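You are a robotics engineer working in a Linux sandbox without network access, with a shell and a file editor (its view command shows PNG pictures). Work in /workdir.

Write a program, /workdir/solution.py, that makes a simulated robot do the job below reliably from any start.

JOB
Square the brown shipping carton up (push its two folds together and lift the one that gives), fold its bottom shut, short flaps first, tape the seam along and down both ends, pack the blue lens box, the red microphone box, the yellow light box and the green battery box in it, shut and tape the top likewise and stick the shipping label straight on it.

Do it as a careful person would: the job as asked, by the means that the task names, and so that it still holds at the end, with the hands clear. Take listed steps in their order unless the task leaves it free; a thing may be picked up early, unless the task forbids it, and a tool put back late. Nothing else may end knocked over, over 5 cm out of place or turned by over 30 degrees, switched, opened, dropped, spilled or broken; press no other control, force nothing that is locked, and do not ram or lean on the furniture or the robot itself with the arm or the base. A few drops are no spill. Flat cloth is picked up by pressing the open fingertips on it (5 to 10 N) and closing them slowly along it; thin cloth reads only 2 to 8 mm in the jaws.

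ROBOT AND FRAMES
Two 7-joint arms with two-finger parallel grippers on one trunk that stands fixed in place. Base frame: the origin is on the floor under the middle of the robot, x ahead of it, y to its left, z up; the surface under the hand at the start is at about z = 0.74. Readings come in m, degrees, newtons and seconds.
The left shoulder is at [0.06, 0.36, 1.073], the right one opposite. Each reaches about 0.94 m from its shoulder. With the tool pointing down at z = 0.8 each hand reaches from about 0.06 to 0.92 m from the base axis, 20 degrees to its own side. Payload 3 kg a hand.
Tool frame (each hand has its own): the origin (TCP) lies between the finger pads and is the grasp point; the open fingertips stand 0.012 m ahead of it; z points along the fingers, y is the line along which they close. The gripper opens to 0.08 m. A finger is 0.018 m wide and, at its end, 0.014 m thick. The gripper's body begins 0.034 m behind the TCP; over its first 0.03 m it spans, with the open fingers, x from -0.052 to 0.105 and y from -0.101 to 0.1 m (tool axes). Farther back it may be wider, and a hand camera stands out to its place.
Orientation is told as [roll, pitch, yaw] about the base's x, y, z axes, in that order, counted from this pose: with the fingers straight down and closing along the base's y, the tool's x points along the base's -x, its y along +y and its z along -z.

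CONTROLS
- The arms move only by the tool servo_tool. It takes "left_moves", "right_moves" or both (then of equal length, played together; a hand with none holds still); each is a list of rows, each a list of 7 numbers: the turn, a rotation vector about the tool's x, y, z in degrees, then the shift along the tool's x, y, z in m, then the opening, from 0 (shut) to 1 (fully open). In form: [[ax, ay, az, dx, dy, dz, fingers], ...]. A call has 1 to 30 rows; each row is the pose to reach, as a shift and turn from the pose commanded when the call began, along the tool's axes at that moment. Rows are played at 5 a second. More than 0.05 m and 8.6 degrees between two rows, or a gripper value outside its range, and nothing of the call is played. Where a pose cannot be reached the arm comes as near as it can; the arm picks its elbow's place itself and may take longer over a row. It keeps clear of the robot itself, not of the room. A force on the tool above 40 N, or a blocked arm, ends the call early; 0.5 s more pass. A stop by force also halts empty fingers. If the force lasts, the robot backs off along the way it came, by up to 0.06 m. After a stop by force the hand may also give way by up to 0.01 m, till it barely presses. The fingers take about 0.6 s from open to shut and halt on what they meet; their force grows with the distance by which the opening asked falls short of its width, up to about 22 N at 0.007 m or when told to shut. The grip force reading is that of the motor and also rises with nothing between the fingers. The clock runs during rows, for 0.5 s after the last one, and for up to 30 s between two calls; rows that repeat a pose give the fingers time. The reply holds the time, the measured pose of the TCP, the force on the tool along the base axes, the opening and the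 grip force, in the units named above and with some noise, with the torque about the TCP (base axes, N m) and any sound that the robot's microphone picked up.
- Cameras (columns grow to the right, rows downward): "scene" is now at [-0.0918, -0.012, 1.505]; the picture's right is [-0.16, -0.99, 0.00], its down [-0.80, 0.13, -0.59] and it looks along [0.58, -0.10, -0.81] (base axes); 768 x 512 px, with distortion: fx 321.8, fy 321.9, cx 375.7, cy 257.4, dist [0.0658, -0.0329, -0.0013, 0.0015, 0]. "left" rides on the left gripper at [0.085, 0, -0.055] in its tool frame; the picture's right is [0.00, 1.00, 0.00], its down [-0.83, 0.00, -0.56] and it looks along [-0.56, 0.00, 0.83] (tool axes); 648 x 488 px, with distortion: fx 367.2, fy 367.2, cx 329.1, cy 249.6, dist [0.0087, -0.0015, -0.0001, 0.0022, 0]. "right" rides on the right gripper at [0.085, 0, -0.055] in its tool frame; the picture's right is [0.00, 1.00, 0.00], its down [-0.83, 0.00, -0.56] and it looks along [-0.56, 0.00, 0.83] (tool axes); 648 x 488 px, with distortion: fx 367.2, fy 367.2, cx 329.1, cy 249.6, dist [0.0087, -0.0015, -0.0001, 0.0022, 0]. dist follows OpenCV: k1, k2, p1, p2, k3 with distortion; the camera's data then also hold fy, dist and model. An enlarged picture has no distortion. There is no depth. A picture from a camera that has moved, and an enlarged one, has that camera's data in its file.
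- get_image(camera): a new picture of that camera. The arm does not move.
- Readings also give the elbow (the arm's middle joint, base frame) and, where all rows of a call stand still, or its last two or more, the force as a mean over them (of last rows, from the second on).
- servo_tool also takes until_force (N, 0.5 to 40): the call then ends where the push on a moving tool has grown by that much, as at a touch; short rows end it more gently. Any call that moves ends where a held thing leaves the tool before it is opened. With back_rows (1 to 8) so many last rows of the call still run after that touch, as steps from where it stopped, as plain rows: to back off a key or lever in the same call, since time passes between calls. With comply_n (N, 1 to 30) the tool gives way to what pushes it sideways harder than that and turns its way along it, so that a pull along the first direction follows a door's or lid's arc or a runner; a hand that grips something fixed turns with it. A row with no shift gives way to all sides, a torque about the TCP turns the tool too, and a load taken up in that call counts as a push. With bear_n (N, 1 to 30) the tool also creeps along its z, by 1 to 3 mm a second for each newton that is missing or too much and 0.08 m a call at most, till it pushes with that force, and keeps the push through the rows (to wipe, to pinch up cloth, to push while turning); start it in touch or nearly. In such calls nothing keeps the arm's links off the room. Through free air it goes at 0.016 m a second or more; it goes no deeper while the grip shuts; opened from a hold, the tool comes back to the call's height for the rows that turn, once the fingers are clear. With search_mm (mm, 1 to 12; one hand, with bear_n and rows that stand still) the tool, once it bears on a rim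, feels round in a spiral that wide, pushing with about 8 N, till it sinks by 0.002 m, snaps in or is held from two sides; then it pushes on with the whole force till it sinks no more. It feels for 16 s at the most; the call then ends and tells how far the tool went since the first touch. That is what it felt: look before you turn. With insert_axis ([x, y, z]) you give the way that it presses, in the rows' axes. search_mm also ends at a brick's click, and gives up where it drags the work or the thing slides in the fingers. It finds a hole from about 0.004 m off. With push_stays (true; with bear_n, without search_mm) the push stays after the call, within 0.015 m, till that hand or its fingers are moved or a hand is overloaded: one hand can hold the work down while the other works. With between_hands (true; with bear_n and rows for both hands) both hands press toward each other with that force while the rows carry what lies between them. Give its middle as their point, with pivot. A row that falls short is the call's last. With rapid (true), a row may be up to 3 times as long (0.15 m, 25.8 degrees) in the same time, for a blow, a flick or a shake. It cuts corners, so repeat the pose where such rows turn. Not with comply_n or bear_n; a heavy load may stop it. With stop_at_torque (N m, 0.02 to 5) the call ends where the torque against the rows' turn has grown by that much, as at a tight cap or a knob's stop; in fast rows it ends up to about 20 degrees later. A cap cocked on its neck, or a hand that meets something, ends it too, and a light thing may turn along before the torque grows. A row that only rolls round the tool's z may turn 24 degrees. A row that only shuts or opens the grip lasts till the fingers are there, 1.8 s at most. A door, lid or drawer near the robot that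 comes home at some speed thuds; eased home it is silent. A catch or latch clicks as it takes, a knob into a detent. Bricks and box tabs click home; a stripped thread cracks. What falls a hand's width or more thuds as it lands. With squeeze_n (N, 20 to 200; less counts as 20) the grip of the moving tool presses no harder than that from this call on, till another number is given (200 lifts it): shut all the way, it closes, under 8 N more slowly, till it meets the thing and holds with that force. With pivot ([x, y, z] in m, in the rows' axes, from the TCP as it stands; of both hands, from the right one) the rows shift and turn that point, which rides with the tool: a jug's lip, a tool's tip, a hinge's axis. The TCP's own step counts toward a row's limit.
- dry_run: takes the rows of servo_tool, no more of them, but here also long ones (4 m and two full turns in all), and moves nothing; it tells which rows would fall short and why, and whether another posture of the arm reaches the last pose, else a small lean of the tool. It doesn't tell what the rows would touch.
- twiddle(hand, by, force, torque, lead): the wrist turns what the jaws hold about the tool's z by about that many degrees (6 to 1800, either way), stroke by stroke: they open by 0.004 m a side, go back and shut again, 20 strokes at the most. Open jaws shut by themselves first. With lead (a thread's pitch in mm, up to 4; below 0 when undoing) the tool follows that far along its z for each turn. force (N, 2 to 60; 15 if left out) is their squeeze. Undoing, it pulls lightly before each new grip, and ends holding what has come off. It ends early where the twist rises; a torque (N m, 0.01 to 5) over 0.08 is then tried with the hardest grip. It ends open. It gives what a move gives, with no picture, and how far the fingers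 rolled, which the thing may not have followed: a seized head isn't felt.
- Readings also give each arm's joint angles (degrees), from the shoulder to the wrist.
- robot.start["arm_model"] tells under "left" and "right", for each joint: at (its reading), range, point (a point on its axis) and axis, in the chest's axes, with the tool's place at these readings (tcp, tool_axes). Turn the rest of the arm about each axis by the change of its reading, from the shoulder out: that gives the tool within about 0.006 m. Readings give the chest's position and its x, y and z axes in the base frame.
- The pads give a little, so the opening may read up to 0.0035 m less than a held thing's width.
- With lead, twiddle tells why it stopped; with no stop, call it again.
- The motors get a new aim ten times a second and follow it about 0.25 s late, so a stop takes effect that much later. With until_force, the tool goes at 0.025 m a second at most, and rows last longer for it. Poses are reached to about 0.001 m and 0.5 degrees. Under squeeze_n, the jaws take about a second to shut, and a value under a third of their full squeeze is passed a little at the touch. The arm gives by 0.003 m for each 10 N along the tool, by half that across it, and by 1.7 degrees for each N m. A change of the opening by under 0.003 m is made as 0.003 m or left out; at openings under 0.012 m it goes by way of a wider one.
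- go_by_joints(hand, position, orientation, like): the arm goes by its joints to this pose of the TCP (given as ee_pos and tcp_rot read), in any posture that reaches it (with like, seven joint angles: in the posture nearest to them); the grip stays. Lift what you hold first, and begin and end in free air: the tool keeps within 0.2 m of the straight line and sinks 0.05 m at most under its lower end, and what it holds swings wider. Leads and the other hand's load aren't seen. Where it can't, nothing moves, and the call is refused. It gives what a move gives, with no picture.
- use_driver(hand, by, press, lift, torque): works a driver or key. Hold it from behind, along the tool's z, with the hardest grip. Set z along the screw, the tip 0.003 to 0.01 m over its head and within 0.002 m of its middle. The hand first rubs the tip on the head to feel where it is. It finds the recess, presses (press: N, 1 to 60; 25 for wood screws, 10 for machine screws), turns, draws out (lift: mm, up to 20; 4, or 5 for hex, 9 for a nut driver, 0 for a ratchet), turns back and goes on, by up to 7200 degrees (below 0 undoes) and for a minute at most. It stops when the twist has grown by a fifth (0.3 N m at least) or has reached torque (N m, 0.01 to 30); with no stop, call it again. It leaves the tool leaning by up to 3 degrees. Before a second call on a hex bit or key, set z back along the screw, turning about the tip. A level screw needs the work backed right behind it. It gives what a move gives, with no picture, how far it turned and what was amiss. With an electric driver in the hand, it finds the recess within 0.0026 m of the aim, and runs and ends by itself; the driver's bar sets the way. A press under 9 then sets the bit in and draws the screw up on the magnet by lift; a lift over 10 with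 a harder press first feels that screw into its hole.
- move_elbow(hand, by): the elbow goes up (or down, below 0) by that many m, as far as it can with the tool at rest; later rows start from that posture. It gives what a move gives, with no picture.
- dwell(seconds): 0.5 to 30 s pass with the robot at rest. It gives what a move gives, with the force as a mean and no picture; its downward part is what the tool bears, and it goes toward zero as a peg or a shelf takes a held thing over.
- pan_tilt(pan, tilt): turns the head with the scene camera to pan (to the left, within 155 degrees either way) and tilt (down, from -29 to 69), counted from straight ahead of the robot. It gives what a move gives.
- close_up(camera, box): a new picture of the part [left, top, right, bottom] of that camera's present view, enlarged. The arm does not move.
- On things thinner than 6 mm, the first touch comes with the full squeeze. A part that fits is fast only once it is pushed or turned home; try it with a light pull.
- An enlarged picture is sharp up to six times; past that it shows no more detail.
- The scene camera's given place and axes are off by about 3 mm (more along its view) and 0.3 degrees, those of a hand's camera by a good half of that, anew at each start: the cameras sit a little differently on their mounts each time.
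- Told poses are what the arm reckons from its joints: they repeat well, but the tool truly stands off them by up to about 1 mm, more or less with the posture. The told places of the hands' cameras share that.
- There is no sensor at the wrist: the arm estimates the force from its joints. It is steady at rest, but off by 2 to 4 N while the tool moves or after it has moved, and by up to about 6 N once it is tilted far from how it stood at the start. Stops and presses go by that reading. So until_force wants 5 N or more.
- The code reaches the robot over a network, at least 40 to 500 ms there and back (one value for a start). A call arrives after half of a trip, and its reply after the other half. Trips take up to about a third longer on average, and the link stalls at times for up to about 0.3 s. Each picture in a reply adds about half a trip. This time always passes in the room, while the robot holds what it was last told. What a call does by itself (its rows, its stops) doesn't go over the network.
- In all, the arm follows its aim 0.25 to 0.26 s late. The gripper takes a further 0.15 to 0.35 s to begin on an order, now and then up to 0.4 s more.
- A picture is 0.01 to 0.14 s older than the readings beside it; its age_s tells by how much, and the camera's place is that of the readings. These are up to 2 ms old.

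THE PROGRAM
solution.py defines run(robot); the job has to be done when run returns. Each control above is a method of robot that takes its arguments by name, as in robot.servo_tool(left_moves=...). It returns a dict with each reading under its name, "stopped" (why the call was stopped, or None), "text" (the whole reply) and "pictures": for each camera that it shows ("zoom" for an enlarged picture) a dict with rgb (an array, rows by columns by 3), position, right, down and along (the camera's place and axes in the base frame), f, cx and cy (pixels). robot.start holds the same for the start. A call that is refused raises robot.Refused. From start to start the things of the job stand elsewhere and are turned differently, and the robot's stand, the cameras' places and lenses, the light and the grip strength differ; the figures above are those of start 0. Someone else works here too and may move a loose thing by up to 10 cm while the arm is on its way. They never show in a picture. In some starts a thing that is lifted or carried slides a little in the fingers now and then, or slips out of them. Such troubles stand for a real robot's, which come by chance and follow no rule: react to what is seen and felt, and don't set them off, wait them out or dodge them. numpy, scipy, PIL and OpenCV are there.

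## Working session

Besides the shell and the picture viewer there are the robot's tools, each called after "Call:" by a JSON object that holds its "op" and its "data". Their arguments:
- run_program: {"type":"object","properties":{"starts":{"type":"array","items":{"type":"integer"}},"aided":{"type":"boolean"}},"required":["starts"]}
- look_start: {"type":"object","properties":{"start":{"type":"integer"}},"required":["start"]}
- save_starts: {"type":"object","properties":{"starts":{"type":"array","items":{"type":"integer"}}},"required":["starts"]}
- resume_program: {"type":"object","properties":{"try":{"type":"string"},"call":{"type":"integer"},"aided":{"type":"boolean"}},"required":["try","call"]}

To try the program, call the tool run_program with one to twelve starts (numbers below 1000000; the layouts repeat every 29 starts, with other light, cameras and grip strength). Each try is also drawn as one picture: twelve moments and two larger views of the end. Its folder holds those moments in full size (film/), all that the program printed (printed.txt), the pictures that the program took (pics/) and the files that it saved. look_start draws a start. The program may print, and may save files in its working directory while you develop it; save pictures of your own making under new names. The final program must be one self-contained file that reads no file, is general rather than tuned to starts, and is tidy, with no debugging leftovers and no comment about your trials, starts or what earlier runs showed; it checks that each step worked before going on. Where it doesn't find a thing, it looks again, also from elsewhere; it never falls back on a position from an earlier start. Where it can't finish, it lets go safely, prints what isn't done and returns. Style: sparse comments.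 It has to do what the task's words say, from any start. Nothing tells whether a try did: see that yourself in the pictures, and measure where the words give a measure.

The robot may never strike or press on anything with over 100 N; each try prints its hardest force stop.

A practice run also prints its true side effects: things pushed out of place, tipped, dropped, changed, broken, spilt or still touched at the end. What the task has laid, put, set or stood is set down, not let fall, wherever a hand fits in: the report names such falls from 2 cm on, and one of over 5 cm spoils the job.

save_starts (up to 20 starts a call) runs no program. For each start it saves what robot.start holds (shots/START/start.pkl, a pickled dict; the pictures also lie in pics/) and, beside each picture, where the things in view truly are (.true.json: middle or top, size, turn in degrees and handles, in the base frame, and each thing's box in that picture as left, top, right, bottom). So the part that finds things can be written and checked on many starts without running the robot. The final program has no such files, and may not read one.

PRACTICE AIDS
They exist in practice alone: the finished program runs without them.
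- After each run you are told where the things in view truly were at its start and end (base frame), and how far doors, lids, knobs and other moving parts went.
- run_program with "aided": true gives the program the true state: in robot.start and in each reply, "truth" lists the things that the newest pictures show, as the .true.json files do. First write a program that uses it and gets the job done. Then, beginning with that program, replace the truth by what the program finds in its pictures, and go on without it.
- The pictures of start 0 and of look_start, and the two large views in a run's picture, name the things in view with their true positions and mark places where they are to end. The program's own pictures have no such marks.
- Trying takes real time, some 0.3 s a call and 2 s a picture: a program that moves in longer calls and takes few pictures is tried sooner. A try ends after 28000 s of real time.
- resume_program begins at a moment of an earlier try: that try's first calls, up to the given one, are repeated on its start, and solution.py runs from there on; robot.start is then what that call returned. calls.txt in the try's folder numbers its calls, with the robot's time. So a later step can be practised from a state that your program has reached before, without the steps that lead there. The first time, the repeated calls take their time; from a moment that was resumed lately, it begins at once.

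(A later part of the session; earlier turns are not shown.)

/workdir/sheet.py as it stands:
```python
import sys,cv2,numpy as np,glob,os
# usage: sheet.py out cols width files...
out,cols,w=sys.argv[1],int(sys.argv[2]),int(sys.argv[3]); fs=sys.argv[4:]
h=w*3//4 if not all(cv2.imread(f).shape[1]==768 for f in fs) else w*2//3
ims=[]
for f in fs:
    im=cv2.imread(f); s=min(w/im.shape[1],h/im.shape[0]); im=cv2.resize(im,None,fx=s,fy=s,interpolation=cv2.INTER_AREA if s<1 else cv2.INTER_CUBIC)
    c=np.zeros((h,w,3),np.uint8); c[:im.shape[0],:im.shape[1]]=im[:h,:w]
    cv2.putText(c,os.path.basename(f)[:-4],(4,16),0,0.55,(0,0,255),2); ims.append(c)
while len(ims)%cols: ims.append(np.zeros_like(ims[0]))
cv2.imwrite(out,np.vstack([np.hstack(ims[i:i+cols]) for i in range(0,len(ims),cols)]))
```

```bash
cd /workdir; sed -n 1,340p src/d_job.py
```

```text
def diagonal(angle):
    """The distance between the two folds of the carton when it is opened by this angle."""
    return math.sqrt(LENGTH ** 2 + WIDTH ** 2 + 2 * LENGTH * WIDTH * cos(angle)) + CARD * sin(angle / 2)


def on_flap(box, out, long, angle, reach, lean, inside=False):
    """Open fingertips side by side on a flap that is folded inward by angle, reach from its crease."""
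    crease = box.at + out * ((WIDTH if long else LENGTH) + CARD) / 2 - (0 if long else CARD) * UP
    along, face = UP * cos(angle) - out * sin(angle), out * cos(angle) + UP * sin(angle)
    R = leaning(out, lean)
    return crease + reach * along + (-TIP if inside else TIP) * face - 0.005 * R[:, 2], R, 1.0


def pressing(point, R, opening=1.0):
    return point - TIP * R[:, 2], R, opening


def gun_pose(box, back, height, handle, slid=0.0, aside=0.0):
    """The hand that holds the gun's roller back from the carton's middle, above its top, the handle raised so far."""
    travel = -box.ahead
    along, across = travel * cos(handle) + UP * sin(handle), UP * cos(handle) - travel * sin(handle)
    roller = box.at + back * travel - aside * box.left + (height + 0.003) * UP
    return roller + along * (GUN_ROLLER[0] + slid) - across * GUN_ROLLER[1], axes(np.cross(along, across), across)


def pinching(spot):
    """The hand that holds the label by its near end, the jaws sloping down ahead."""
    R = leaning(-spot.ahead, 42, -spot.left)
    return turn(R[:, 1] * np.sign(R[2, 1]), -45) @ R


def watching(spot):
    """The hand that looks at the label, ready to pinch it."""
    return spot.at - 0.085 * spot.ahead + 0.06 * spot.left + 0.11 * UP, pinching(spot), 0.5


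class Job:
    def __init__(self, robot):
        self.rig = Rig(robot)
        self.arms = self.left, self.right = self.rig.arms
        self.box = self.gun_place = None

    # Looking

    def above(self, spot, z, lean=20, span=0.19):
        """Both hands over a spot, their cameras looking in from either side."""
        return {a: (level(spot.at, z) + a.side * span * spot.left, leaning(a.side * spot.left, lean), 1.0) for a in self.arms}

    def rise(self):
        self.rig.both({a: (level(a.p, max(a.p[2], 1.1)),) for a in self.arms}, speed=0.15, may_stop=True)

    def stand_back(self, span=0.4):
        self.rise()
        self.rig.both(self.above(Spot(vec(0.45, 0, 0), 0), 1.15, 10, span), hold=1, slack=0.05)

    def seek(self, model, spot, *stations, twist=0.0):
        """Come near a thing through these stations, looking from each; follow it if it has been moved."""
        for attempt in range(4):
            for station in stations:
                guess, poses = spot, station(spot)
                if station is stations[0]:
                    self.rig.ready(poses, twist=twist)
                else:
                    self.rig.both(poses, hold=1)
                views = [self.rig.picture(arm.name) for arm in poses]
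                spot = model.find(views, guess)
                if spot is None or spot.apart(guess) > 0.03 or abs(spot.yaw - guess.yaw) > 15:
                    break
            else:
                if model is CARTON:
                    self.views = views
                return spot
            if spot is None:
                self.stand_back(0.4 + 0.04 * attempt)
                spot = model.find([self.rig.head_view(guess.at, 0.35)], guess, 0.4) or guess
        raise Failed("the %s was not found" % model.name)

    def look(self, box):
        self.box = self.seek(CARTON, box, lambda spot: self.above(spot, spot.at[2] + 0.19))
        return self.box

    def find_label(self, guess):
        self.label = self.seek(LABEL, guess, lambda spot: {self.right: self.above(spot, 1.02, 0, 0.04)[self.right]})

    def park(self, arm):
        self.rig.go(arm, self.above(self.box, self.box.at[2] + 0.22, span=0.32)[arm])

    def survey(self):
        def bench(label):
            return Spot(level(label.at, TABLE) + 0.41 * label.left, label.yaw)

        def find(model, guess, radius):
            spot = model.find([view], guess, radius)
            check(spot, "the %s was not found" % model.name)
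            return spot

        for attempt, (aside, span) in enumerate(((0.0, 0.4), (-0.2, 0.5), (0.2, 0.5))):
            self.stand_back(span)
            view = self.rig.head_view(vec(0.55, aside, TABLE), 0.42 + abs(aside))
            try:
                flat = self.flat = find(FLAT, Sheared(vec(0.55, 0, TABLE), 0, 2), 0.5)
                gun = self.gun = find(GUN, Spot(level(flat.at, GUN_HEIGHT) - vec(0, 0.3, 0), 0), 0.3)
                tray = level(flat.at, TRAY_FLOOR) + vec(0, 0.33, 0)
                self.goods = {item.name: find(item_model(item), Lying(tray, 0, item.size), 0.3) for item in ITEMS}
                break
            except Failed:
                if attempt == 2:
                    raise
        self.rig.calibrate()
        guess = Spot(level(gun.at + 0.0885 * gun.ahead - 0.106 * gun.left, LABEL_HEIGHT), gun.yaw)
        self.find_label(guess)
        self.bench = bench(self.label)
        self.backstop = self.bench.at[0] + backstop(view, bench(guess) if guess.apart(self.label) < 0.03 else self.bench)

    def on_bench(self, x, z):
        return level(self.bench.at + self.bench.ahead * (x - self.bench.at[0]) / self.bench.ahead[0], z)

    def work_place(self, rim):
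        """Where the right arm can draw the gun along the seam, clear of what stands behind."""
        at = self.on_bench(min(0.55, self.backstop - (0.19 if rim == HIGH_RIM else 0.225), self.bench.at[0] - 0.01), rim)
        at[1] = np.clip(0.04 + 0.4 * (0.55 - at[0]), at[1] - 0.04, at[1] + 0.11)
        return Spot(at, 0.0)

    # Squaring up

    def slide_flat(self, flat, goal):
        def press(spot, heights):
            return {a: (level(spot.at, z) + a.side * 0.115 * spot.left, leaning(a.side * spot.left, a.side * 6), 1.0) for a, z in zip(self.arms, heights)}

        heights = TABLE + 0.0215, TABLE + 0.0255
        self.rig.both(raised(press(flat, heights), 0.03))
        self.rig.bear(press(flat, heights), 9)
        heights = [a.p[2] for a in self.arms]
        self.rig.both(*[press(flat.toward(goal, k / 3), heights) for k in (1, 2, 3)], speed=0.08, spin=15, hold=1)
        self.rig.both(raised(press(goal, heights), 0.03), speed=0.1)

    def by_folds(self, spot, angle, push, heights, tilts, roll=0):
        """The fingertips in the carton's two folds."""
        span = math.sqrt(diagonal(angle) ** 2 - (heights[0] - heights[1]) ** 2)
        folds = [level(spot.at, TABLE + h) + a.side * span / 2 * spot.left for a, h in zip(self.arms, heights)]
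        poses = {}
        for arm, fold, other, tilt in zip(self.arms, folds, folds[::-1], tilts):
            R = turn(spot.left, roll) @ leaning(arm.side * spot.left, tilt)
            poses[arm] = (fold + push * unit(other - fold) - R @ vec(-0.009, 0, TIP), R, 0.6)
        return poses

    def squeeze(self, spot):
        return (self.left.force - self.right.force) @ spot.left / 2

    def holds_carton(self):
        view, ahead = self.rig.picture(self.left.name), np.outer(np.linspace(0.02, 0.05, 8), self.left.rot[:, 2])
        return view.patch(view.tint("card"), self.left.at + ahead).mean() > 0.5

    @contextmanager
    def carrying(self):
        """Should the work with both hands fail, lower the carton till it rests and part the hands."""
        try:
            yield
        except Failed:
            if self.holds_carton():
                self.rig.both({a: (a.p - np.clip(a.p[2] - 0.76, 0, 0.14) * UP,) for a in self.arms}, speed=0.025, until_force=TOUCH, may_stop=True)
            apart = unit(level(self.left.p - self.right.p, 0))
            self.rig.both({a: (a.p + 0.02 * a.side * apart,) for a in self.arms}, speed=0.04, may_stop=True)
            raise

    def lay_out(self):
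        """Press the carton flat and slide it to where there is room for the fingers at both folds."""
        back = np.clip(self.bench.at[0] - 0.38, 0.125, 0.15)
        goal = Spot(self.bench.at - back * self.bench.ahead + 0.005 * self.bench.left, self.bench.yaw)
        for sprung in (3, 4, 5, 6):
            flat = self.flat = self.seek(FLAT, self.flat, lambda spot: self.above(replace(spot, at=spot.at + 0.03 * spot.ahead), 0.98, 10))
            if abs((flat.at - goal.at) @ goal.left) < 0.008 and flat.apart(goal) < 0.02 and abs(flat.yaw - goal.yaw) < 4 and flat.shear < sprung:
                return flat
            self.slide_flat(flat, goal)
            self.flat = replace(flat, at=goal.at, yaw=goal.yaw)
        raise Failed("the flat carton would not slide into place")

    def square_up(self):
        if self.box is None:
            flat = self.lay_out()
            with self.carrying():
                self.open_up(flat)
                box = self.stand_up(flat)
            self.look(box)
        check(abs(self.box.shear) < 12, "the carton does not stand square")

    def open_up(self, flat):
        """Push the folds together and lift the left one; each fingertip's edge settles in the notch between two walls."""
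        def held(angle, push, left=0.003, right=0.0085, tilts=(4, -8)):
            return self.by_folds(flat, angle, push, (left, right), tilts)

        rig = self.rig
        rig.both(raised(held(0, -0.008), 0.03), slack=0.03)
        rig.both(held(0, -0.008), speed=0.06, hold=1)
        free, push = self.squeeze(flat), 0.0085
        for _ in range(3):
            rig.both(held(0, push), speed=0.012, hold=1)
            missing = 25 - (self.squeeze(flat) - free)
            if abs(missing) < 2.5:
                break
            push += np.clip(0.0004 * missing, -0.003, 0.003)
        check(missing < 12, "the fingers missed the carton's folds")
        rig.both(held(0, push, 0.023), speed=0.01)
        rig.both(held(10, 0.010, 0.041), held(15, 0.007, 0.061), held(20, 0.005, 0.09, 0.03, (4, 0)), speed=0.025, spin=8)
        rig.both(held(32, 0.003, 0.13, 0.12, (10, 10)), speed=0.025, spin=8, hold=1)
        check(self.squeeze(flat) - free < 15, "the carton did not open")

    def stand_up(self, flat):
        """Turn the opened carton bottom up in the air, fold it past square so that it springs back square, set it down."""
        def held(spot, angle, height=0.2, tilt=85, roll=90, push=0.003):
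            return self.by_folds(spot, angle, push, (height, height), (tilt, tilt), roll)

        rig = self.rig
        x = min(0.56, self.bench.at[0] - 0.03, self.backstop - 0.18)
        middle = Spot(self.on_bench(min(x, self.bench.at[0] - 0.07), TABLE), flat.yaw)
        place = Spot(self.on_bench(x, TABLE), -27.0)
        rig.both(held(flat.toward(middle, 0.5), 40, 0.17, 20, 0), held(middle, 45, tilt=45, roll=0), speed=0.05, spin=12)
        rig.both(*[held(middle, 45, tilt=tilt, roll=0) for tilt in (65, 85)], speed=0.05, spin=20)
        rig.both(*[held(middle, 50, roll=roll) for roll in (30, 60, 90)], speed=0.05, spin=30)
        check(self.holds_carton(), "the carton has slipped from the hands")
        rig.both(*[held(middle.toward(place, max(0, angle - 80) / 56), angle, 0.2 - 0.04 * (angle - 50) / 86, push=0.002)
                   for angle in range(66, 137, 14)], speed=0.05, spin=20, hold=2)
        rig.both(held(place, 128, 0.15), held(place, 118, 0.133), speed=0.04, hold=1)
        rig.both(*[held(place, angle, 0.133, push=0.002) for angle in (100, 85, 68)], speed=0.05, hold=1)
        rig.both(held(place, 60, 0.2), held(place, 55, 0.24))
        return Box(level(place.at, HIGH_RIM), place.yaw + 54)

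    # Folding

    def fold_short_flaps(self):
        """Crease them far past flat, so that they stay down."""
        rig, box = self.rig, self.box
        ends = {self.left: box.ahead, self.right: -box.ahead}

        def short(angle, reach, lean):
            poses = {}
            for arm, out in ends.items():
                R = leaning(out, lean * (1.3 if arm is self.left else 0.5), arm.side * box.left)
                along, face = UP * cos(angle) - out * sin(angle), out * cos(angle) + UP * sin(angle)
                finger = R @ vec(0, -0.047 * np.sign(R[:, 1] @ out), 0.005)
                poses[arm] = (box.at + out * LENGTH / 2 + reach * along + TIP * face - finger, R, 1.0)
            return poses

        def creased(gap):
            return {a: (box.at + out * (LENGTH / 2 + 0.04 - gap) - 0.022 * UP, leaning(out, 0, a.side * box.left), 1.0)
                    for a, out in ends.items()}

        rig.both(raised(short(-15, 0.06, 0), 0.1), short(-15, 0.06, 0))
        way = [short(*a) for a in ((10, 0.06, 0), (30, 0.06, 10), (45, 0.058, 20), (60, 0.052, 28), (75, 0.045, 28), (90, 0.04, 28),
                                   (105, 0.039, 28), (120, 0.038, 28), (140, 0.035, 20), (155, 0.032, 8))]
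        rig.both(*way, creased(0.012), speed=0.05, spin=25)
        rig.both(creased(0.001), speed=0.02, hold=2)
        rig.both(*way[:3:-1], speed=0.08)
        rig.both(raised(way[4], 0.1), raised(short(0, 0.06, 0), 0.1))
        check(min(self.look(replace(box, flaps=(0, 0, 93, 93))).flaps[2:]) > 25, "a short flap is still up")

    def fold_long_flaps(self):
        rig, box = self.rig, self.box
        rig.both(raised(self.long_flaps(box, -20, 0.06, 15), 0.05), self.long_flaps(box, -20, 0.06, 15))
        rig.both(*[self.long_flaps(box, angle, 0.055, 20 + angle / 5) for angle in (0, 15, 30, 45, 60, 75, 88)], speed=0.05, hold=2)
        self.leave_flaps(box)

    def long_flaps(self, box, angle, reach, lean, inside=False):
        return {a: on_flap(box, a.side * box.left, True, angle, reach, lean, inside) for a in self.arms}

    def leave_flaps(self, box):
        self.rig.both(self.long_flaps(box, 60, 0.06, 35), self.long_flaps(box, 25, 0.07, 30), speed=0.12)
        flaps = self.look(replace(box, flaps=(43, 43, 90, 90))).flaps
        check(min(flaps[:2]) > 25 and min(flaps[2:]) > 45, "the flaps are not folded in")

    def spread_flaps(self):
        rig, box = self.rig, self.box
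        inside = [self.long_flaps(box, angle, 0.06, 20, True) for angle in (8, -10, -30, -50, -70, -85)]
        rig.both(raised(inside[0], 0.08))
        rig.both(inside[0], speed=0.1)
        rig.both(*inside[1:], speed=0.06, hold=1)
        rig.both(inside[3], self.long_flaps(box, -20, 0.075, 20, True), raised(self.long_flaps(box, -20, 0.075, 20, True), 0.05), speed=0.15)
        check(max(self.look(replace(box, flaps=(-41, -41, 0, 0))).flaps[:2]) < -20, "the long flaps are in the way")

    def fold_top(self):
        rig, box, left, right = self.rig, self.look(self.box), self.left, self.right

        def short(angle, reach):
            return {left: on_flap(box, -box.ahead, False, angle * 1.035, reach, max(0, angle / 14)),
                    right: on_flap(box, box.ahead, False, angle, reach, 20 + angle / 10)}

        def long(arm, angle, reach=0.058, lean=45):
            return on_flap(box, arm.side * box.left, True, angle, reach, lean)

        def fold_long(arm):
            p, R, g = long(arm, -55, 0.062, 50)
            rig.go(arm, (p + 0.03 * arm.side * box.left + 0.09 * UP, R, g), (p + 0.03 * arm.side * box.left + 0.02 * UP,), (p,), speed=0.15)
            rig.go(arm, *[long(arm, angle) for angle in (-35, -15, 0, 20, 40, 55)], speed=0.06, hold=1)

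        check(max(box.flaps[:2]) < -20, "the long flaps are in the way")
        halfway = self.above(Spot(box.at, box.yaw + 45), box.at[2] + 0.19, 5, 0.16)
        rig.ready(halfway, twist=15)
        rig.ready({right: raised(short(-10, 0.06), 0.08)[right]}, twist=30)
        rig.ready({left: raised(short(-10, 0.06), 0.08)[left]})
        rig.both(short(-10, 0.06), speed=0.1)
        way = [short(*a) for a in ((10, 0.055), (30, 0.055), (50, 0.055), (70, 0.052), (90, 0.045), (103, 0.04), (112, 0.036))]
        rig.both(*way, speed=0.06, hold=1)
        rig.both(way[4], way[3], short(45, 0.06), raised(short(30, 0.06), 0.08), speed=0.15)
        hold = pressing(box.at + 0.04 * box.left - 0.006 * UP, leaning(box.left, 8))
        rig.both(halfway, {left: (hold[0] + 0.1 * UP, hold[1]), right: self.above(box, box.at[2] + 0.16, 30)[right]})
        rig.go(left, hold, speed=0.05, hold=2)
        fold_long(right)
        rig.go(left, (hold[0] + 0.09 * UP + 0.02 * box.left,), speed=0.12)
        fold_long(left)
        rig.both(*[self.long_flaps(box, angle, 0.055, 40) for angle in (72, 89)], speed=0.06, hold=2)
        self.leave_flaps(box)

    # Carrying

    def clasp(self, spot, z, push, tilt, roll=0):
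        """The open fingertips of both hands on the long walls."""
        poses = {}
        for arm in self.arms:
            out, Q = arm.side * spot.left, turn(spot.left, roll)
            R, flat = Q @ leaning(out, tilt), Q @ leaning(out, 90)
            edge = vec(0.009 if tilt > 90 else -0.009, 0, 0)
            wall = level(spot.at, z) + out * (WIDTH / 2 + CARD - push)
            poses[arm] = (wall + flat @ edge - R @ (edge + vec(0, 0, TIP)), R, 1.0)
        return poses

    def take_by_walls(self, box, z, tilt):
        self.rig.ready(raised(self.clasp(box, z, -0.04, tilt), 0.13))
        self.rig.both(self.clasp(box, z, -0.03, tilt), self.clasp(box, z, -0.01, tilt), speed=0.12)
        free = self.squeeze(box)
        self.rig.both(self.clasp(box, z, 0.005, tilt), speed=0.02, hold=2)
        check(self.squeeze(box) - free > 4, "the hands missed the carton")

    def carry_to(self, place):
        rig, box, tilt = self.rig, self.box, 28
        z, lift = box.at[2] - 0.042, 0.015 if box.at[2] == HIGH_RIM else 0.001
        self.take_by_walls(box, z, tilt)
        with self.carrying():
            rig.both(*[self.clasp(box.toward(place, k / 4), z + lift, 0.005, tilt) for k in range(5)], speed=0.07, spin=15)
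        rig.both(self.clasp(place, z, 0.005, tilt), speed=0.012, hold=1, may_stop=True)
        rig.both(self.clasp(place, z, -0.01, tilt), speed=0.04)
```

```bash
cd /workdir; sed -n 340,660p src/d_job.py; ls runs/099_start337/pics | grep png | tail -n +62 | tr '\n' ' '
```

```text
        rig.both(self.clasp(place, z, -0.01, tilt), speed=0.04)
        rig.both(self.clasp(place, z + 0.03, -0.03, tilt), self.clasp(place, z + 0.15, -0.05, tilt))
        self.look(replace(box, at=place.at, yaw=place.yaw))

    def turn_over(self):
        rig, box = self.rig, self.box
        place = Spot(self.on_bench(min(0.535 - self.bench.at[1] / 4, self.work_place(LOW_RIM).at[0]), LOW_RIM), 0.0)
        if box.at[2] == HIGH_RIM:
            self.take_by_walls(box, HIGH_RIM - 0.054, 50)
            z = TABLE + 0.057
            with self.carrying():
                rig.both(self.clasp(box, 0.94, 0.005, 50), speed=0.08)
                rig.both(*[self.clasp(box, 0.94, 0.005, tilt) for tilt in (60, 70, 80, 90)], spin=25)
                rig.both(*[self.clasp(box, 0.94, 0.005, 90, roll) for roll in range(30, 181, 30)], spin=30)
                self.box = Box(place.at, place.yaw)
                rig.both(self.clasp(box, 0.94, 0.005, 100, 180), self.clasp(place, 0.94, 0.005, 115, 180), speed=0.08, spin=25)
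                rig.both(self.clasp(place, z + 0.012, 0.005, 115, 180), speed=0.08, hold=1)
            rig.both(self.clasp(place, z + 0.001, 0.005, 115, 180), speed=0.01, hold=2, may_stop=True)
            rig.both(self.clasp(place, z, -0.01, 115, 180), self.clasp(place, z + 0.05, -0.04, 115, 180), speed=0.08)
            rig.both(self.clasp(place, 1.02, -0.1, 115, 180), {a: (None, leaning(a.side * place.left, 40, -place.ahead)) for a in self.arms})
            self.look(self.box)
        check(max(self.box.flaps) < 20, "the carton does not stand open")

    # Taping

    def pick(self, arm, grasp, width, name):
        """Close on a thing that is this wide; grasp gives the hand's pose at a height over it."""
        rig, opening = self.rig, grasp(0.0)[2]
        rig.go(arm, grasp(0.0), speed=0.025, hold=1, until_force=TOUCH)
        rig.grip(arm, 0.0)
        if abs(arm.width - width) > 0.005:
            rig.grip(arm, 0.08 * opening)
            raise Failed("the grip on the %s missed" % name)

    def put_back(self, arm, grasp, height):
        rig = self.rig
        rig.go(arm, grasp(height)[:2], grasp(0.04)[:2], speed=0.15, spin=30, slack=0.03)
        rig.go(arm, grasp(0.0)[:2], speed=0.02, hold=1, until_force=TOUCH, may_stop=True)
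        rig.grip(arm, 0.08 * grasp(0.0)[2])
        rig.go(arm, grasp(0.2), slack=0.03)

    def meets_feeder(self, back, width):
        """Whether something this wide, coming down so far back on the gun's handle, meets the label or its feeder."""
        points = grid(self.gun, vec(-0.02, 0.02) - back, np.linspace(-width / 2, width / 2, 21)) - self.label.at
        return ((np.abs(points @ self.label.ahead - 0.015) < 0.075) & (np.abs(points @ self.label.left) < 0.06)).any()

    def pull_gun(self):
        """Slide the gun away from the feeder by the top of its handle, the hand's body passing over the label."""
        rig, arm, gun, label = self.rig, self.right, self.gun, self.label
        back = next((back for back in (0.0, 0.03, 0.06) if not self.meets_feeder(back, 0.09)), 0.09)

        def grasp(spot, lift):
            return spot.at - back * spot.ahead + (0.016 + lift) * UP, leaning(-spot.ahead, 0), 0.5

        rig.go(arm, grasp(gun, 0.045), speed=0.1, slack=0.02)
        self.pick(arm, partial(grasp, gun), GUN_HANDLE, GUN.name)
        self.gun = Spot(level(label.at - 0.093 * label.ahead + 0.11 * label.left, GUN_HEIGHT), label.yaw)
        rig.go(arm, *[grasp(gun.toward(self.gun, k / 3), 0.0)[:2] for k in (1, 2, 3)], speed=0.04, spin=15, hold=2, may_stop=True)
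        rig.grip(arm, 0.04)
        rig.go(arm, (arm.p + 0.1 * UP,))

    def tape(self):
        rig, arm = self.rig, self.right

        def grasp(gun, lift):
            return gun.at + lift * UP, leaning(-gun.ahead, 0), 0.6

        place = self.work_place(self.box.at[2])
        for _ in range(2):
            if self.box.apart(place) > 0.01 or abs(self.box.yaw) > 3:
                self.carry_to(place)
        over, near = (lambda spot, lift=lift: {arm: grasp(spot, lift)} for lift in (0.15, 0.05))
        rig.go(arm, grasp(self.gun, max(0.15, arm.p[2] - GUN_HEIGHT)))
        for _ in range(3):
            self.gun = self.seek(GUN, self.gun, over)
            if not self.meets_feeder(0.0, 0.2):
                break
            self.pull_gun()
        self.gun = self.seek(GUN, self.gun, over, near)
        self.pick(arm, partial(grasp, self.gun), GUN_HANDLE, GUN.name)
        self.gun_place = self.gun_place or self.gun  # It goes back here, even if it slips out and lands elsewhere.
        self.handle = handle_widths(rig.picture(arm.name))
        height = 0.05
        try:
            rig.go(arm, grasp(self.gun, height)[:1], speed=0.05)
            self.gun_droop()
            height = 0.33
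            rig.go(arm, grasp(self.gun, 0.3)[:1], speed=0.06)
            self.gun = self.gun_place
            self.draw_tape()
        finally:
            if arm.width > GUN_HANDLE / 2:
                self.put_back(arm, partial(grasp, self.gun), height)
        self.gun_place = None
        self.inspect_tape()

    def gun_droop(self):
        """How far the roller has sunk away from the hand, as the handle's rear came nearer to the camera."""
        rear, front = handle_widths(self.rig.picture(self.right.name)) / self.handle - 1
        check(-0.07 < min(rear, front) and max(rear, front) < 0.14, "the tape gun has slid in the fingers")
        return 0.13 * max(0.0, rear)

    def inspect_tape(self):
        rig, box = self.rig, self.look(replace(self.box, flaps=(90, 90, 90, 90)))
        check(min(box.flaps[:2]) > 58, "the tape does not hold the flaps")
        for arm, end in zip(self.arms, (1, -1)):
            home = arm.p, arm.R
            rig.go(arm, (box.at + end * LENGTH / 2 * box.ahead + 0.11 * UP, leaning(end * box.ahead, 0)), hold=1, slack=0.03)
            view = rig.picture(arm.name)
            rig.go(arm, home, slack=0.03)
            check(min(tape_cover(view, box, end)) > 0.75, "the tape is incomplete")

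    def draw_tape(self):
        rig, box, left, right = self.rig, self.box, self.left, self.right
        try:
            self.stroke()
        except Failed:
            for arm in (right, left):
                rig.go(arm, (arm.p + 0.12 * UP,), speed=0.05, may_stop=True)
            raise
        finally:
            rig.go(left, self.above(box, box.at[2] + 0.19)[left])
            rig.go(right, gun_pose(box, 0, 0.09, 90))

    def stroke(self):
        """Roll up the far end, along the seam and down the near end and cut, while the left hand holds the carton."""
        rig, box, left, right = self.rig, self.box, self.left, self.right
        top, end, slid = box.at + 0.002 * UP, LENGTH / 2, 0.0

        def roll(*points, **options):
            rig.go(right, *[gun_pose(box, *point, slid, droop) for point in points], hold=1, **options)
            check(abs(right.width - GUN_HANDLE) < 0.005, "the tape gun is loose in the hand")

        across = pressing(top - 0.06 * box.ahead, leaning(-box.ahead, 20), 0.85)
        beside = pressing(top + 0.062 * box.left, leaning(box.left, 35))
        p, R = gun_pose(box, -end - 0.027, 0.1, 97)
        rig.move({right: [(p - 0.12 * box.left, R), (p,)],
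                  left: [(across[0] + 0.16 * UP + 0.1 * box.left + 0.04 * box.ahead,) + across[1:], ()]}, speed=0.15, spin=30)
        rig.go(left, (across[0] + 0.13 * UP,), (across[0] + 0.07 * UP,))
        rig.bear({left: across}, 16)
        droop = self.gun_droop()
        roll((-end - 0.025, -0.04, 102), speed=0.08)
        # The handle gives in the jaws, so the roller bears on this wall only while it is pushed in and a little down.
        for back, height in ((-end - 0.003, -0.045), (-end - 0.001, -0.032), (-end + 0.001, -0.012)):
            rig.heard.clear()
            for more in (0.0, 0.004, 0.008):
                roll((back + more - 0.006, height + 0.007, 102), (back + more, height + more / 4, 102), speed=0.025)
                if rig.hears("rip"):
                    break
        roll((-end - 0.002, 0.012, 102), (-end + 0.008, 0.017, 94), speed=0.025, spin=15)
        landing = gun_pose(box, -end + 0.008, 0.007, 94, aside=droop)
        rig.bear({right: landing}, 8)
        slid = (right.p - landing[0])[2]
        roll((-0.04, 0.007, 88), speed=0.04, spin=15)
        rig.go(left, (across[0] + 0.065 * UP,), (beside[0] + 0.075 * UP + 0.06 * box.left - 0.05 * box.ahead,),
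               (beside[0] + 0.04 * UP + 0.02 * box.left,) + beside[1:])
        rig.bear({left: beside}, 16)
        roll((0.05, 0.007, 62), (end - 0.005, 0.007, 36), speed=0.05, spin=15)
        # The roller keeps wide of the edge, where it would wedge.
        roll((end + 0.002, 0.008, 34), (end + 0.014, 0.006, 24), (end + 0.019, -0.009, 14), speed=0.03, spin=20)
        roll((end + 0.009, -0.011, 14), (end + 0.0065, -0.043, 14), (end + 0.008, -0.043, 30), speed=0.025, spin=20)
        rig.heard.clear()
        for handle, push in ((48, 0.003), (55, 0.006), (61, 0.009), (61, 0.014)):
            roll((end - push + 0.0255 * sin(handle) - 0.0113 * cos(handle), -0.043, handle), speed=0.03, spin=15)
            if rig.hears("snap"):
                break
        roll((end + 0.03, -0.042, handle), (end + 0.025, 0.06, 65), speed=0.08)
        rig.go(left, (left.p + 0.05 * UP,))

    # Packing

    def pack(self, item):
        rig, arm = self.rig, self.left

        def grasp(spot, lift):
            camera = spot.left if item.by_ends else spot.ahead if far else -spot.ahead
            return spot.at + (spot.size[2] + lift) * UP, leaning(-camera, item.lean, camera), min(1.0, (item.grip(spot) + 0.016) / 0.08)

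        if is_packed(self.views, self.box, item):
            return
        spot = self.goods[item.name]
        far = spot.at[0] > 0.69
        self.park(self.right)
        rig.go(arm, grasp(spot, 0.2), slack=0.05)
        spot = self.goods[item.name] = self.seek(item_model(item), spot, *[lambda at, lift=lift: {arm: grasp(at, lift)} for lift in (0.12, 0.045)], twist=30)
        self.pick(arm, partial(grasp, spot), item.grip(spot), item.name)
        try:
            rig.go(arm, grasp(spot, 0.03)[:1], speed=0.05)
            rig.go(arm, grasp(spot, 0.2)[:1], speed=0.15, slack=0.03)
            self.put_in(item, spot)
        except Failed:
            self.rise()
            if arm.g == 0 and arm.width > item.grip(spot) / 2:
                self.put_back(arm, partial(grasp, spot), 0.2)
            raise
        check(is_packed([rig.picture(arm.name)], self.box, item), "the %s is not in the carton" % item.name)

    def put_in(self, item, spot):
        rig, arm, box = self.rig, self.left, self.box
        ahead, left, height = item.place
        upright = leaning(-box.left, item.lean, box.left)
        over = box.at + left * box.left
        goal = level(over + ahead * box.ahead, TABLE + height + spot.size[2])
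        if not item.tip:
            over = over + ahead * box.ahead
        rig.ready({arm: (over + 0.14 * UP, upright)}, twist=35)
        rig.go(arm, (over + 0.02 * UP,), speed=0.08)
        rig.go(arm, (goal, turn(box.left, item.tip) @ upright), speed=0.025, spin=15, hold=2, until_force=TOUCH, may_stop=True)
        check(arm.width > item.grip(spot) / 2 and arm.p[2] < goal[2] + 0.025, "the %s does not go in" % item.name)
        rig.grip(arm, item.grip(spot) + 0.012)
        rig.go(arm, (arm.p + 0.02 * UP,), (over + 0.02 * UP, upright), (over + 0.14 * UP,), speed=0.08, spin=25)

    # Labelling

    def take_label(self):
        rig, arm = self.rig, self.right
        rig.go(arm, (self.box.at + 0.19 * UP - 0.06 * self.box.left, pinching(self.box), 0.5), (watching(self.label)[0] + 0.03 * UP,))
        try:
            label = self.label = self.seek(LABEL, self.label, lambda spot: {arm: watching(spot)})
        except Failed:
            self.find_label(self.label)
            raise
        bend = label.at + (LABEL_END - LABEL_SIZE[0] / 2) * label.ahead

        def lifting(angle, opening, below=0.0):
            """The lower pad under the label's free end, which is bent up by angle."""
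            end = bend + LABEL_END * (UP * sin(angle) - label.ahead * cos(angle))
            along, across = label.ahead * cos(48) - UP * sin(48), label.ahead * sin(48) + UP * cos(48)
            return end + 0.005 * along + (opening / 2 - below) * across, pinching(label), opening / 0.08

        p, R, g = lifting(0, 0.04, 0.004)
        rig.go(arm, (p - 0.035 * label.ahead + 0.05 * UP, R, g), (p - 0.035 * label.ahead,))
        rig.go(arm, (p,), speed=0.05, hold=1)
        rig.go(arm, *[lifting(*a) for a in ((0, 0.04), (16, 0.04), (32, 0.04), (40, 0.03), (45, 0.02), (48, 0.012), (50, 0.0))], speed=0.01, hold=4)
        rig.go(arm, (arm.p + 0.012 * label.ahead + 0.035 * UP,), (arm.p + 0.025 * label.ahead + 0.135 * UP,), speed=0.05, hold=2)

    def lay_label(self):
        rig, arm, box = self.rig, self.right, self.box
        place = Spot(box.at + 0.002 * UP - 0.04 * box.left - 0.03 * box.ahead, box.yaw)
        far = place.at + (LABEL_SIZE[0] / 2 - 0.004) * box.ahead

        def lay(back, height):
            return far - back * box.ahead + height * UP, pinching(box)

        self.park(self.left)
        self.take_label()
        for lowest in (0.024, 0.023, 0.023, 0.022):
            rig.go(arm, (*lay(0.067, 0.15), 0.0), lay(0.067, 0.12), speed=0.12, hold=4)
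            rig.go(arm, lay(0.067, 0.085), lay(0.082, 0.055), lay(0.088, 0.038), speed=0.03)
            rig.go(arm, lay(0.093, lowest), speed=0.012, hold=5, may_stop=True)
            rig.grip(arm, 0.012)
            rig.go(arm, lay(0.125, 0.03), lay(0.15, 0.05), speed=0.025)
            rig.go(arm, lay(0.15, 0.11), watching(place), hold=1)
            label = LABEL.find([rig.picture(arm.name)], place, 0.0)
            if label and label.apart(place) < 0.04:
                self.label = label
                return
        raise Failed("the label is not on the carton")

    def press_label(self):
        rig, arm, middle = self.rig, self.right, self.label.at
        R = leaning(-self.label.left, 0)
        self.park(self.left)
        rig.go(arm, (middle + 0.1 * UP, R, 1.0))
        for opening in (1.0, 0.52, 0.0):
            rig.go(arm, pressing(middle + 0.008 * UP, R, opening), speed=0.08, hold=3)
            rig.go(arm, pressing(middle - 0.003 * UP, R, opening), (None,), pressing(middle + 0.008 * UP, R, opening), speed=0.012, may_stop=True)
        rig.go(arm, (middle + 0.12 * UP,))
        box = self.look(self.box)
        label = LABEL.find(self.views, self.label, 0.0)
        check(label and abs(wrapped(label.yaw - box.yaw, 90)) < 8, "the label is not straight on the carton")

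    def steps(self):
        return (("finding the things", self.survey), ("squaring the carton up", self.square_up),
                ("folding the bottom's short flaps", self.fold_short_flaps), ("folding the bottom's long flaps", self.fold_long_flaps),
                ("taping the bottom", self.tape), ("turning the carton over", self.turn_over), ("opening the top", self.spread_flaps),
                *[("packing the " + item.name, partial(self.pack, item)) for item in ITEMS],
                ("folding the top shut", self.fold_top), ("taping the top", self.tape),
                ("laying the label on", self.lay_label), ("pressing the label down", self.press_label))

    def let_go(self):
        """Set down what a hand still holds, and lift both hands clear."""
        for arm in self.arms:
            if arm.g == 0 and arm.width > 0.01:
                self.rig.go(arm, (level(arm.p, TABLE),), speed=0.025, until_force=TOUCH, may_stop=True)
                self.rig.grip(arm, arm.width + 0.012)
        self.rise()
        self.rig.both({a: (None, None, 1.0) for a in self.arms}, hold=2)

    def attempt(self, step, tries=6):
        """Do a step, and again after a fresh look if it fails; returns the last trouble or None."""
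        for again in range(tries):
            try:
                if again and self.box:
                    self.look(self.box)
                return step()
            except (Failed, self.rig.robot.Refused) as why:
                trouble = why
                with suppress(Failed):
                    self.let_go()
        return trouble


def run(robot):
    job = Job(robot)
    steps = job.steps()
    for i, (_, step) in enumerate(steps):
        trouble = job.attempt(step)
        if trouble:
            print("Stopped: %s. Not done: %s." % (trouble, ", ".join(name for name, _ in steps[i:])))
            return
    print("The carton is packed, taped and labelled.")
344_left.png 347_right.png 352_right.png 368_left.png 369_right.png 375_right.png 379_scene.png 380_zoom.png 382_right.png 386_scene.png 387_zoom.png 389_right.png 393_scene.png 394_zoom.png 396_right.png 400_scene.png 401_zoom.png 404_right.png 408_scene.png 409_zoom.png 412_right.png 416_scene.png 417_zoom.png 419_right.png 423_scene.png 424_zoom.png 426_right.png 430_scene.png 431_zoom.png 435_left.png 436_right.png 440_right.png 444_scene.png 445_zoom.png 448_right.png 452_scene.png 453_zoom.png 455_right.png 459_scene.png 460_zoom.png 462_right.png 466_scene.png 467_zoom.png 470_right.png 474_scene.png 475_zoom.png 478_right.png 482_scene.png 483_zoom.png 485_right.png 489_scene.png 490_zoom.png 492_right.png 496_scene.png 497_zoom.png 502_left.png 503_right.png 508_right.png 512_scene.png 513_zoom.png 515_right.png 519_scene.png 520_zoom.png 522_right.png 526_scene.png 527_zoom.png 529_right.png 533_scene.png 534_zoom.png 537_right.png 541_scene.png 542_zoom.png 545_right.png 549_scene.png 550_zoom.png 552_right.png 556_scene.png 557_zoom.png 559_right.png 563_scene.png 564_zoom.png 569_left.png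 570_right.png 575_right.png 579_scene.png 580_zoom.png 582_right.png 586_scene.png 587_zoom.png 589_right.png 593_scene.png 594_zoom.png 596_right.png 600_scene.png 601_zoom.png 604_right.png 608_scene.png 609_zoom.png 612_right.png 616_scene.png 617_zoom.png 619_right.png 623_scene.png 624_zoom.png 626_right.png 630_scene.png 631_zoom.png 636_left.png 637_right.png 642_right.png 646_scene.png 647_zoom.png 649_right.png 653_scene.png 654_zoom.png 656_right.png 660_scene.png 661_zoom.png 663_right.png 667_scene.png 668_zoom.png 671_right.png 675_scene.png 676_zoom.png 679_right.png 683_scene.png 684_zoom.png 686_right.png 690_scene.png 691_zoom.png 693_right.png 697_scene.png 698_zoom.png 
```

```bash
cd /workdir; sed -n 335,385p runs/099_start337/calls.txt | cut -c1-200; P=runs/099_start337/pics; python3 sheet.py /tmp/a.png 3 640 $P/347_right.png $P/352_right.png $P/368_left.png $P/369_right.png $P/375_right.png $P/380_zoom.png
```

```text
335 685.2 s servo_tool
336 689.0 s servo_tool
337 690.7 s pan_tilt
338 690.8 s get_image
339 691.2 s close_up
340 695.4 s servo_tool
341 695.5 s get_image
342 697.6 s servo_tool
343 701.6 s servo_tool
344 702.8 s pan_tilt
345 703.0 s get_image
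346 703.3 s close_up
347 707.7 s servo_tool
348 707.9 s get_image
349 710.5 s servo_tool
350 714.7 s servo_tool
351 715.9 s pan_tilt
352 716.1 s get_image
353 716.4 s close_up
354 718.3 s servo_tool
355 721.1 s go_by_joints
356 721.2 s get_image
357 722.6 s servo_tool
358 724.3 s servo_tool
359 725.9 s pan_tilt
360 726.1 s get_image
361 726.4 s close_up
362 729.8 s servo_tool
363 732.1 s go_by_joints
364 732.3 s get_image
365 734.3 s servo_tool
366 737.5 s servo_tool
367 739.1 s pan_tilt
368 739.3 s get_image
369 739.6 s close_up
370 743.2 s servo_tool
371 743.4 s get_image
372 745.3 s servo_tool
373 748.8 s servo_tool
374 750.0 s pan_tilt
375 750.2 s get_image
376 750.5 s close_up
377 755.0 s servo_tool
378 755.1 s get_image
379 757.8 s servo_tool
380 761.4 s servo_tool
381 762.6 s pan_tilt
382 762.7 s get_image
383 763.0 s close_up
384 764.1 s servo_tool
385 765.4 s servo_tool
```

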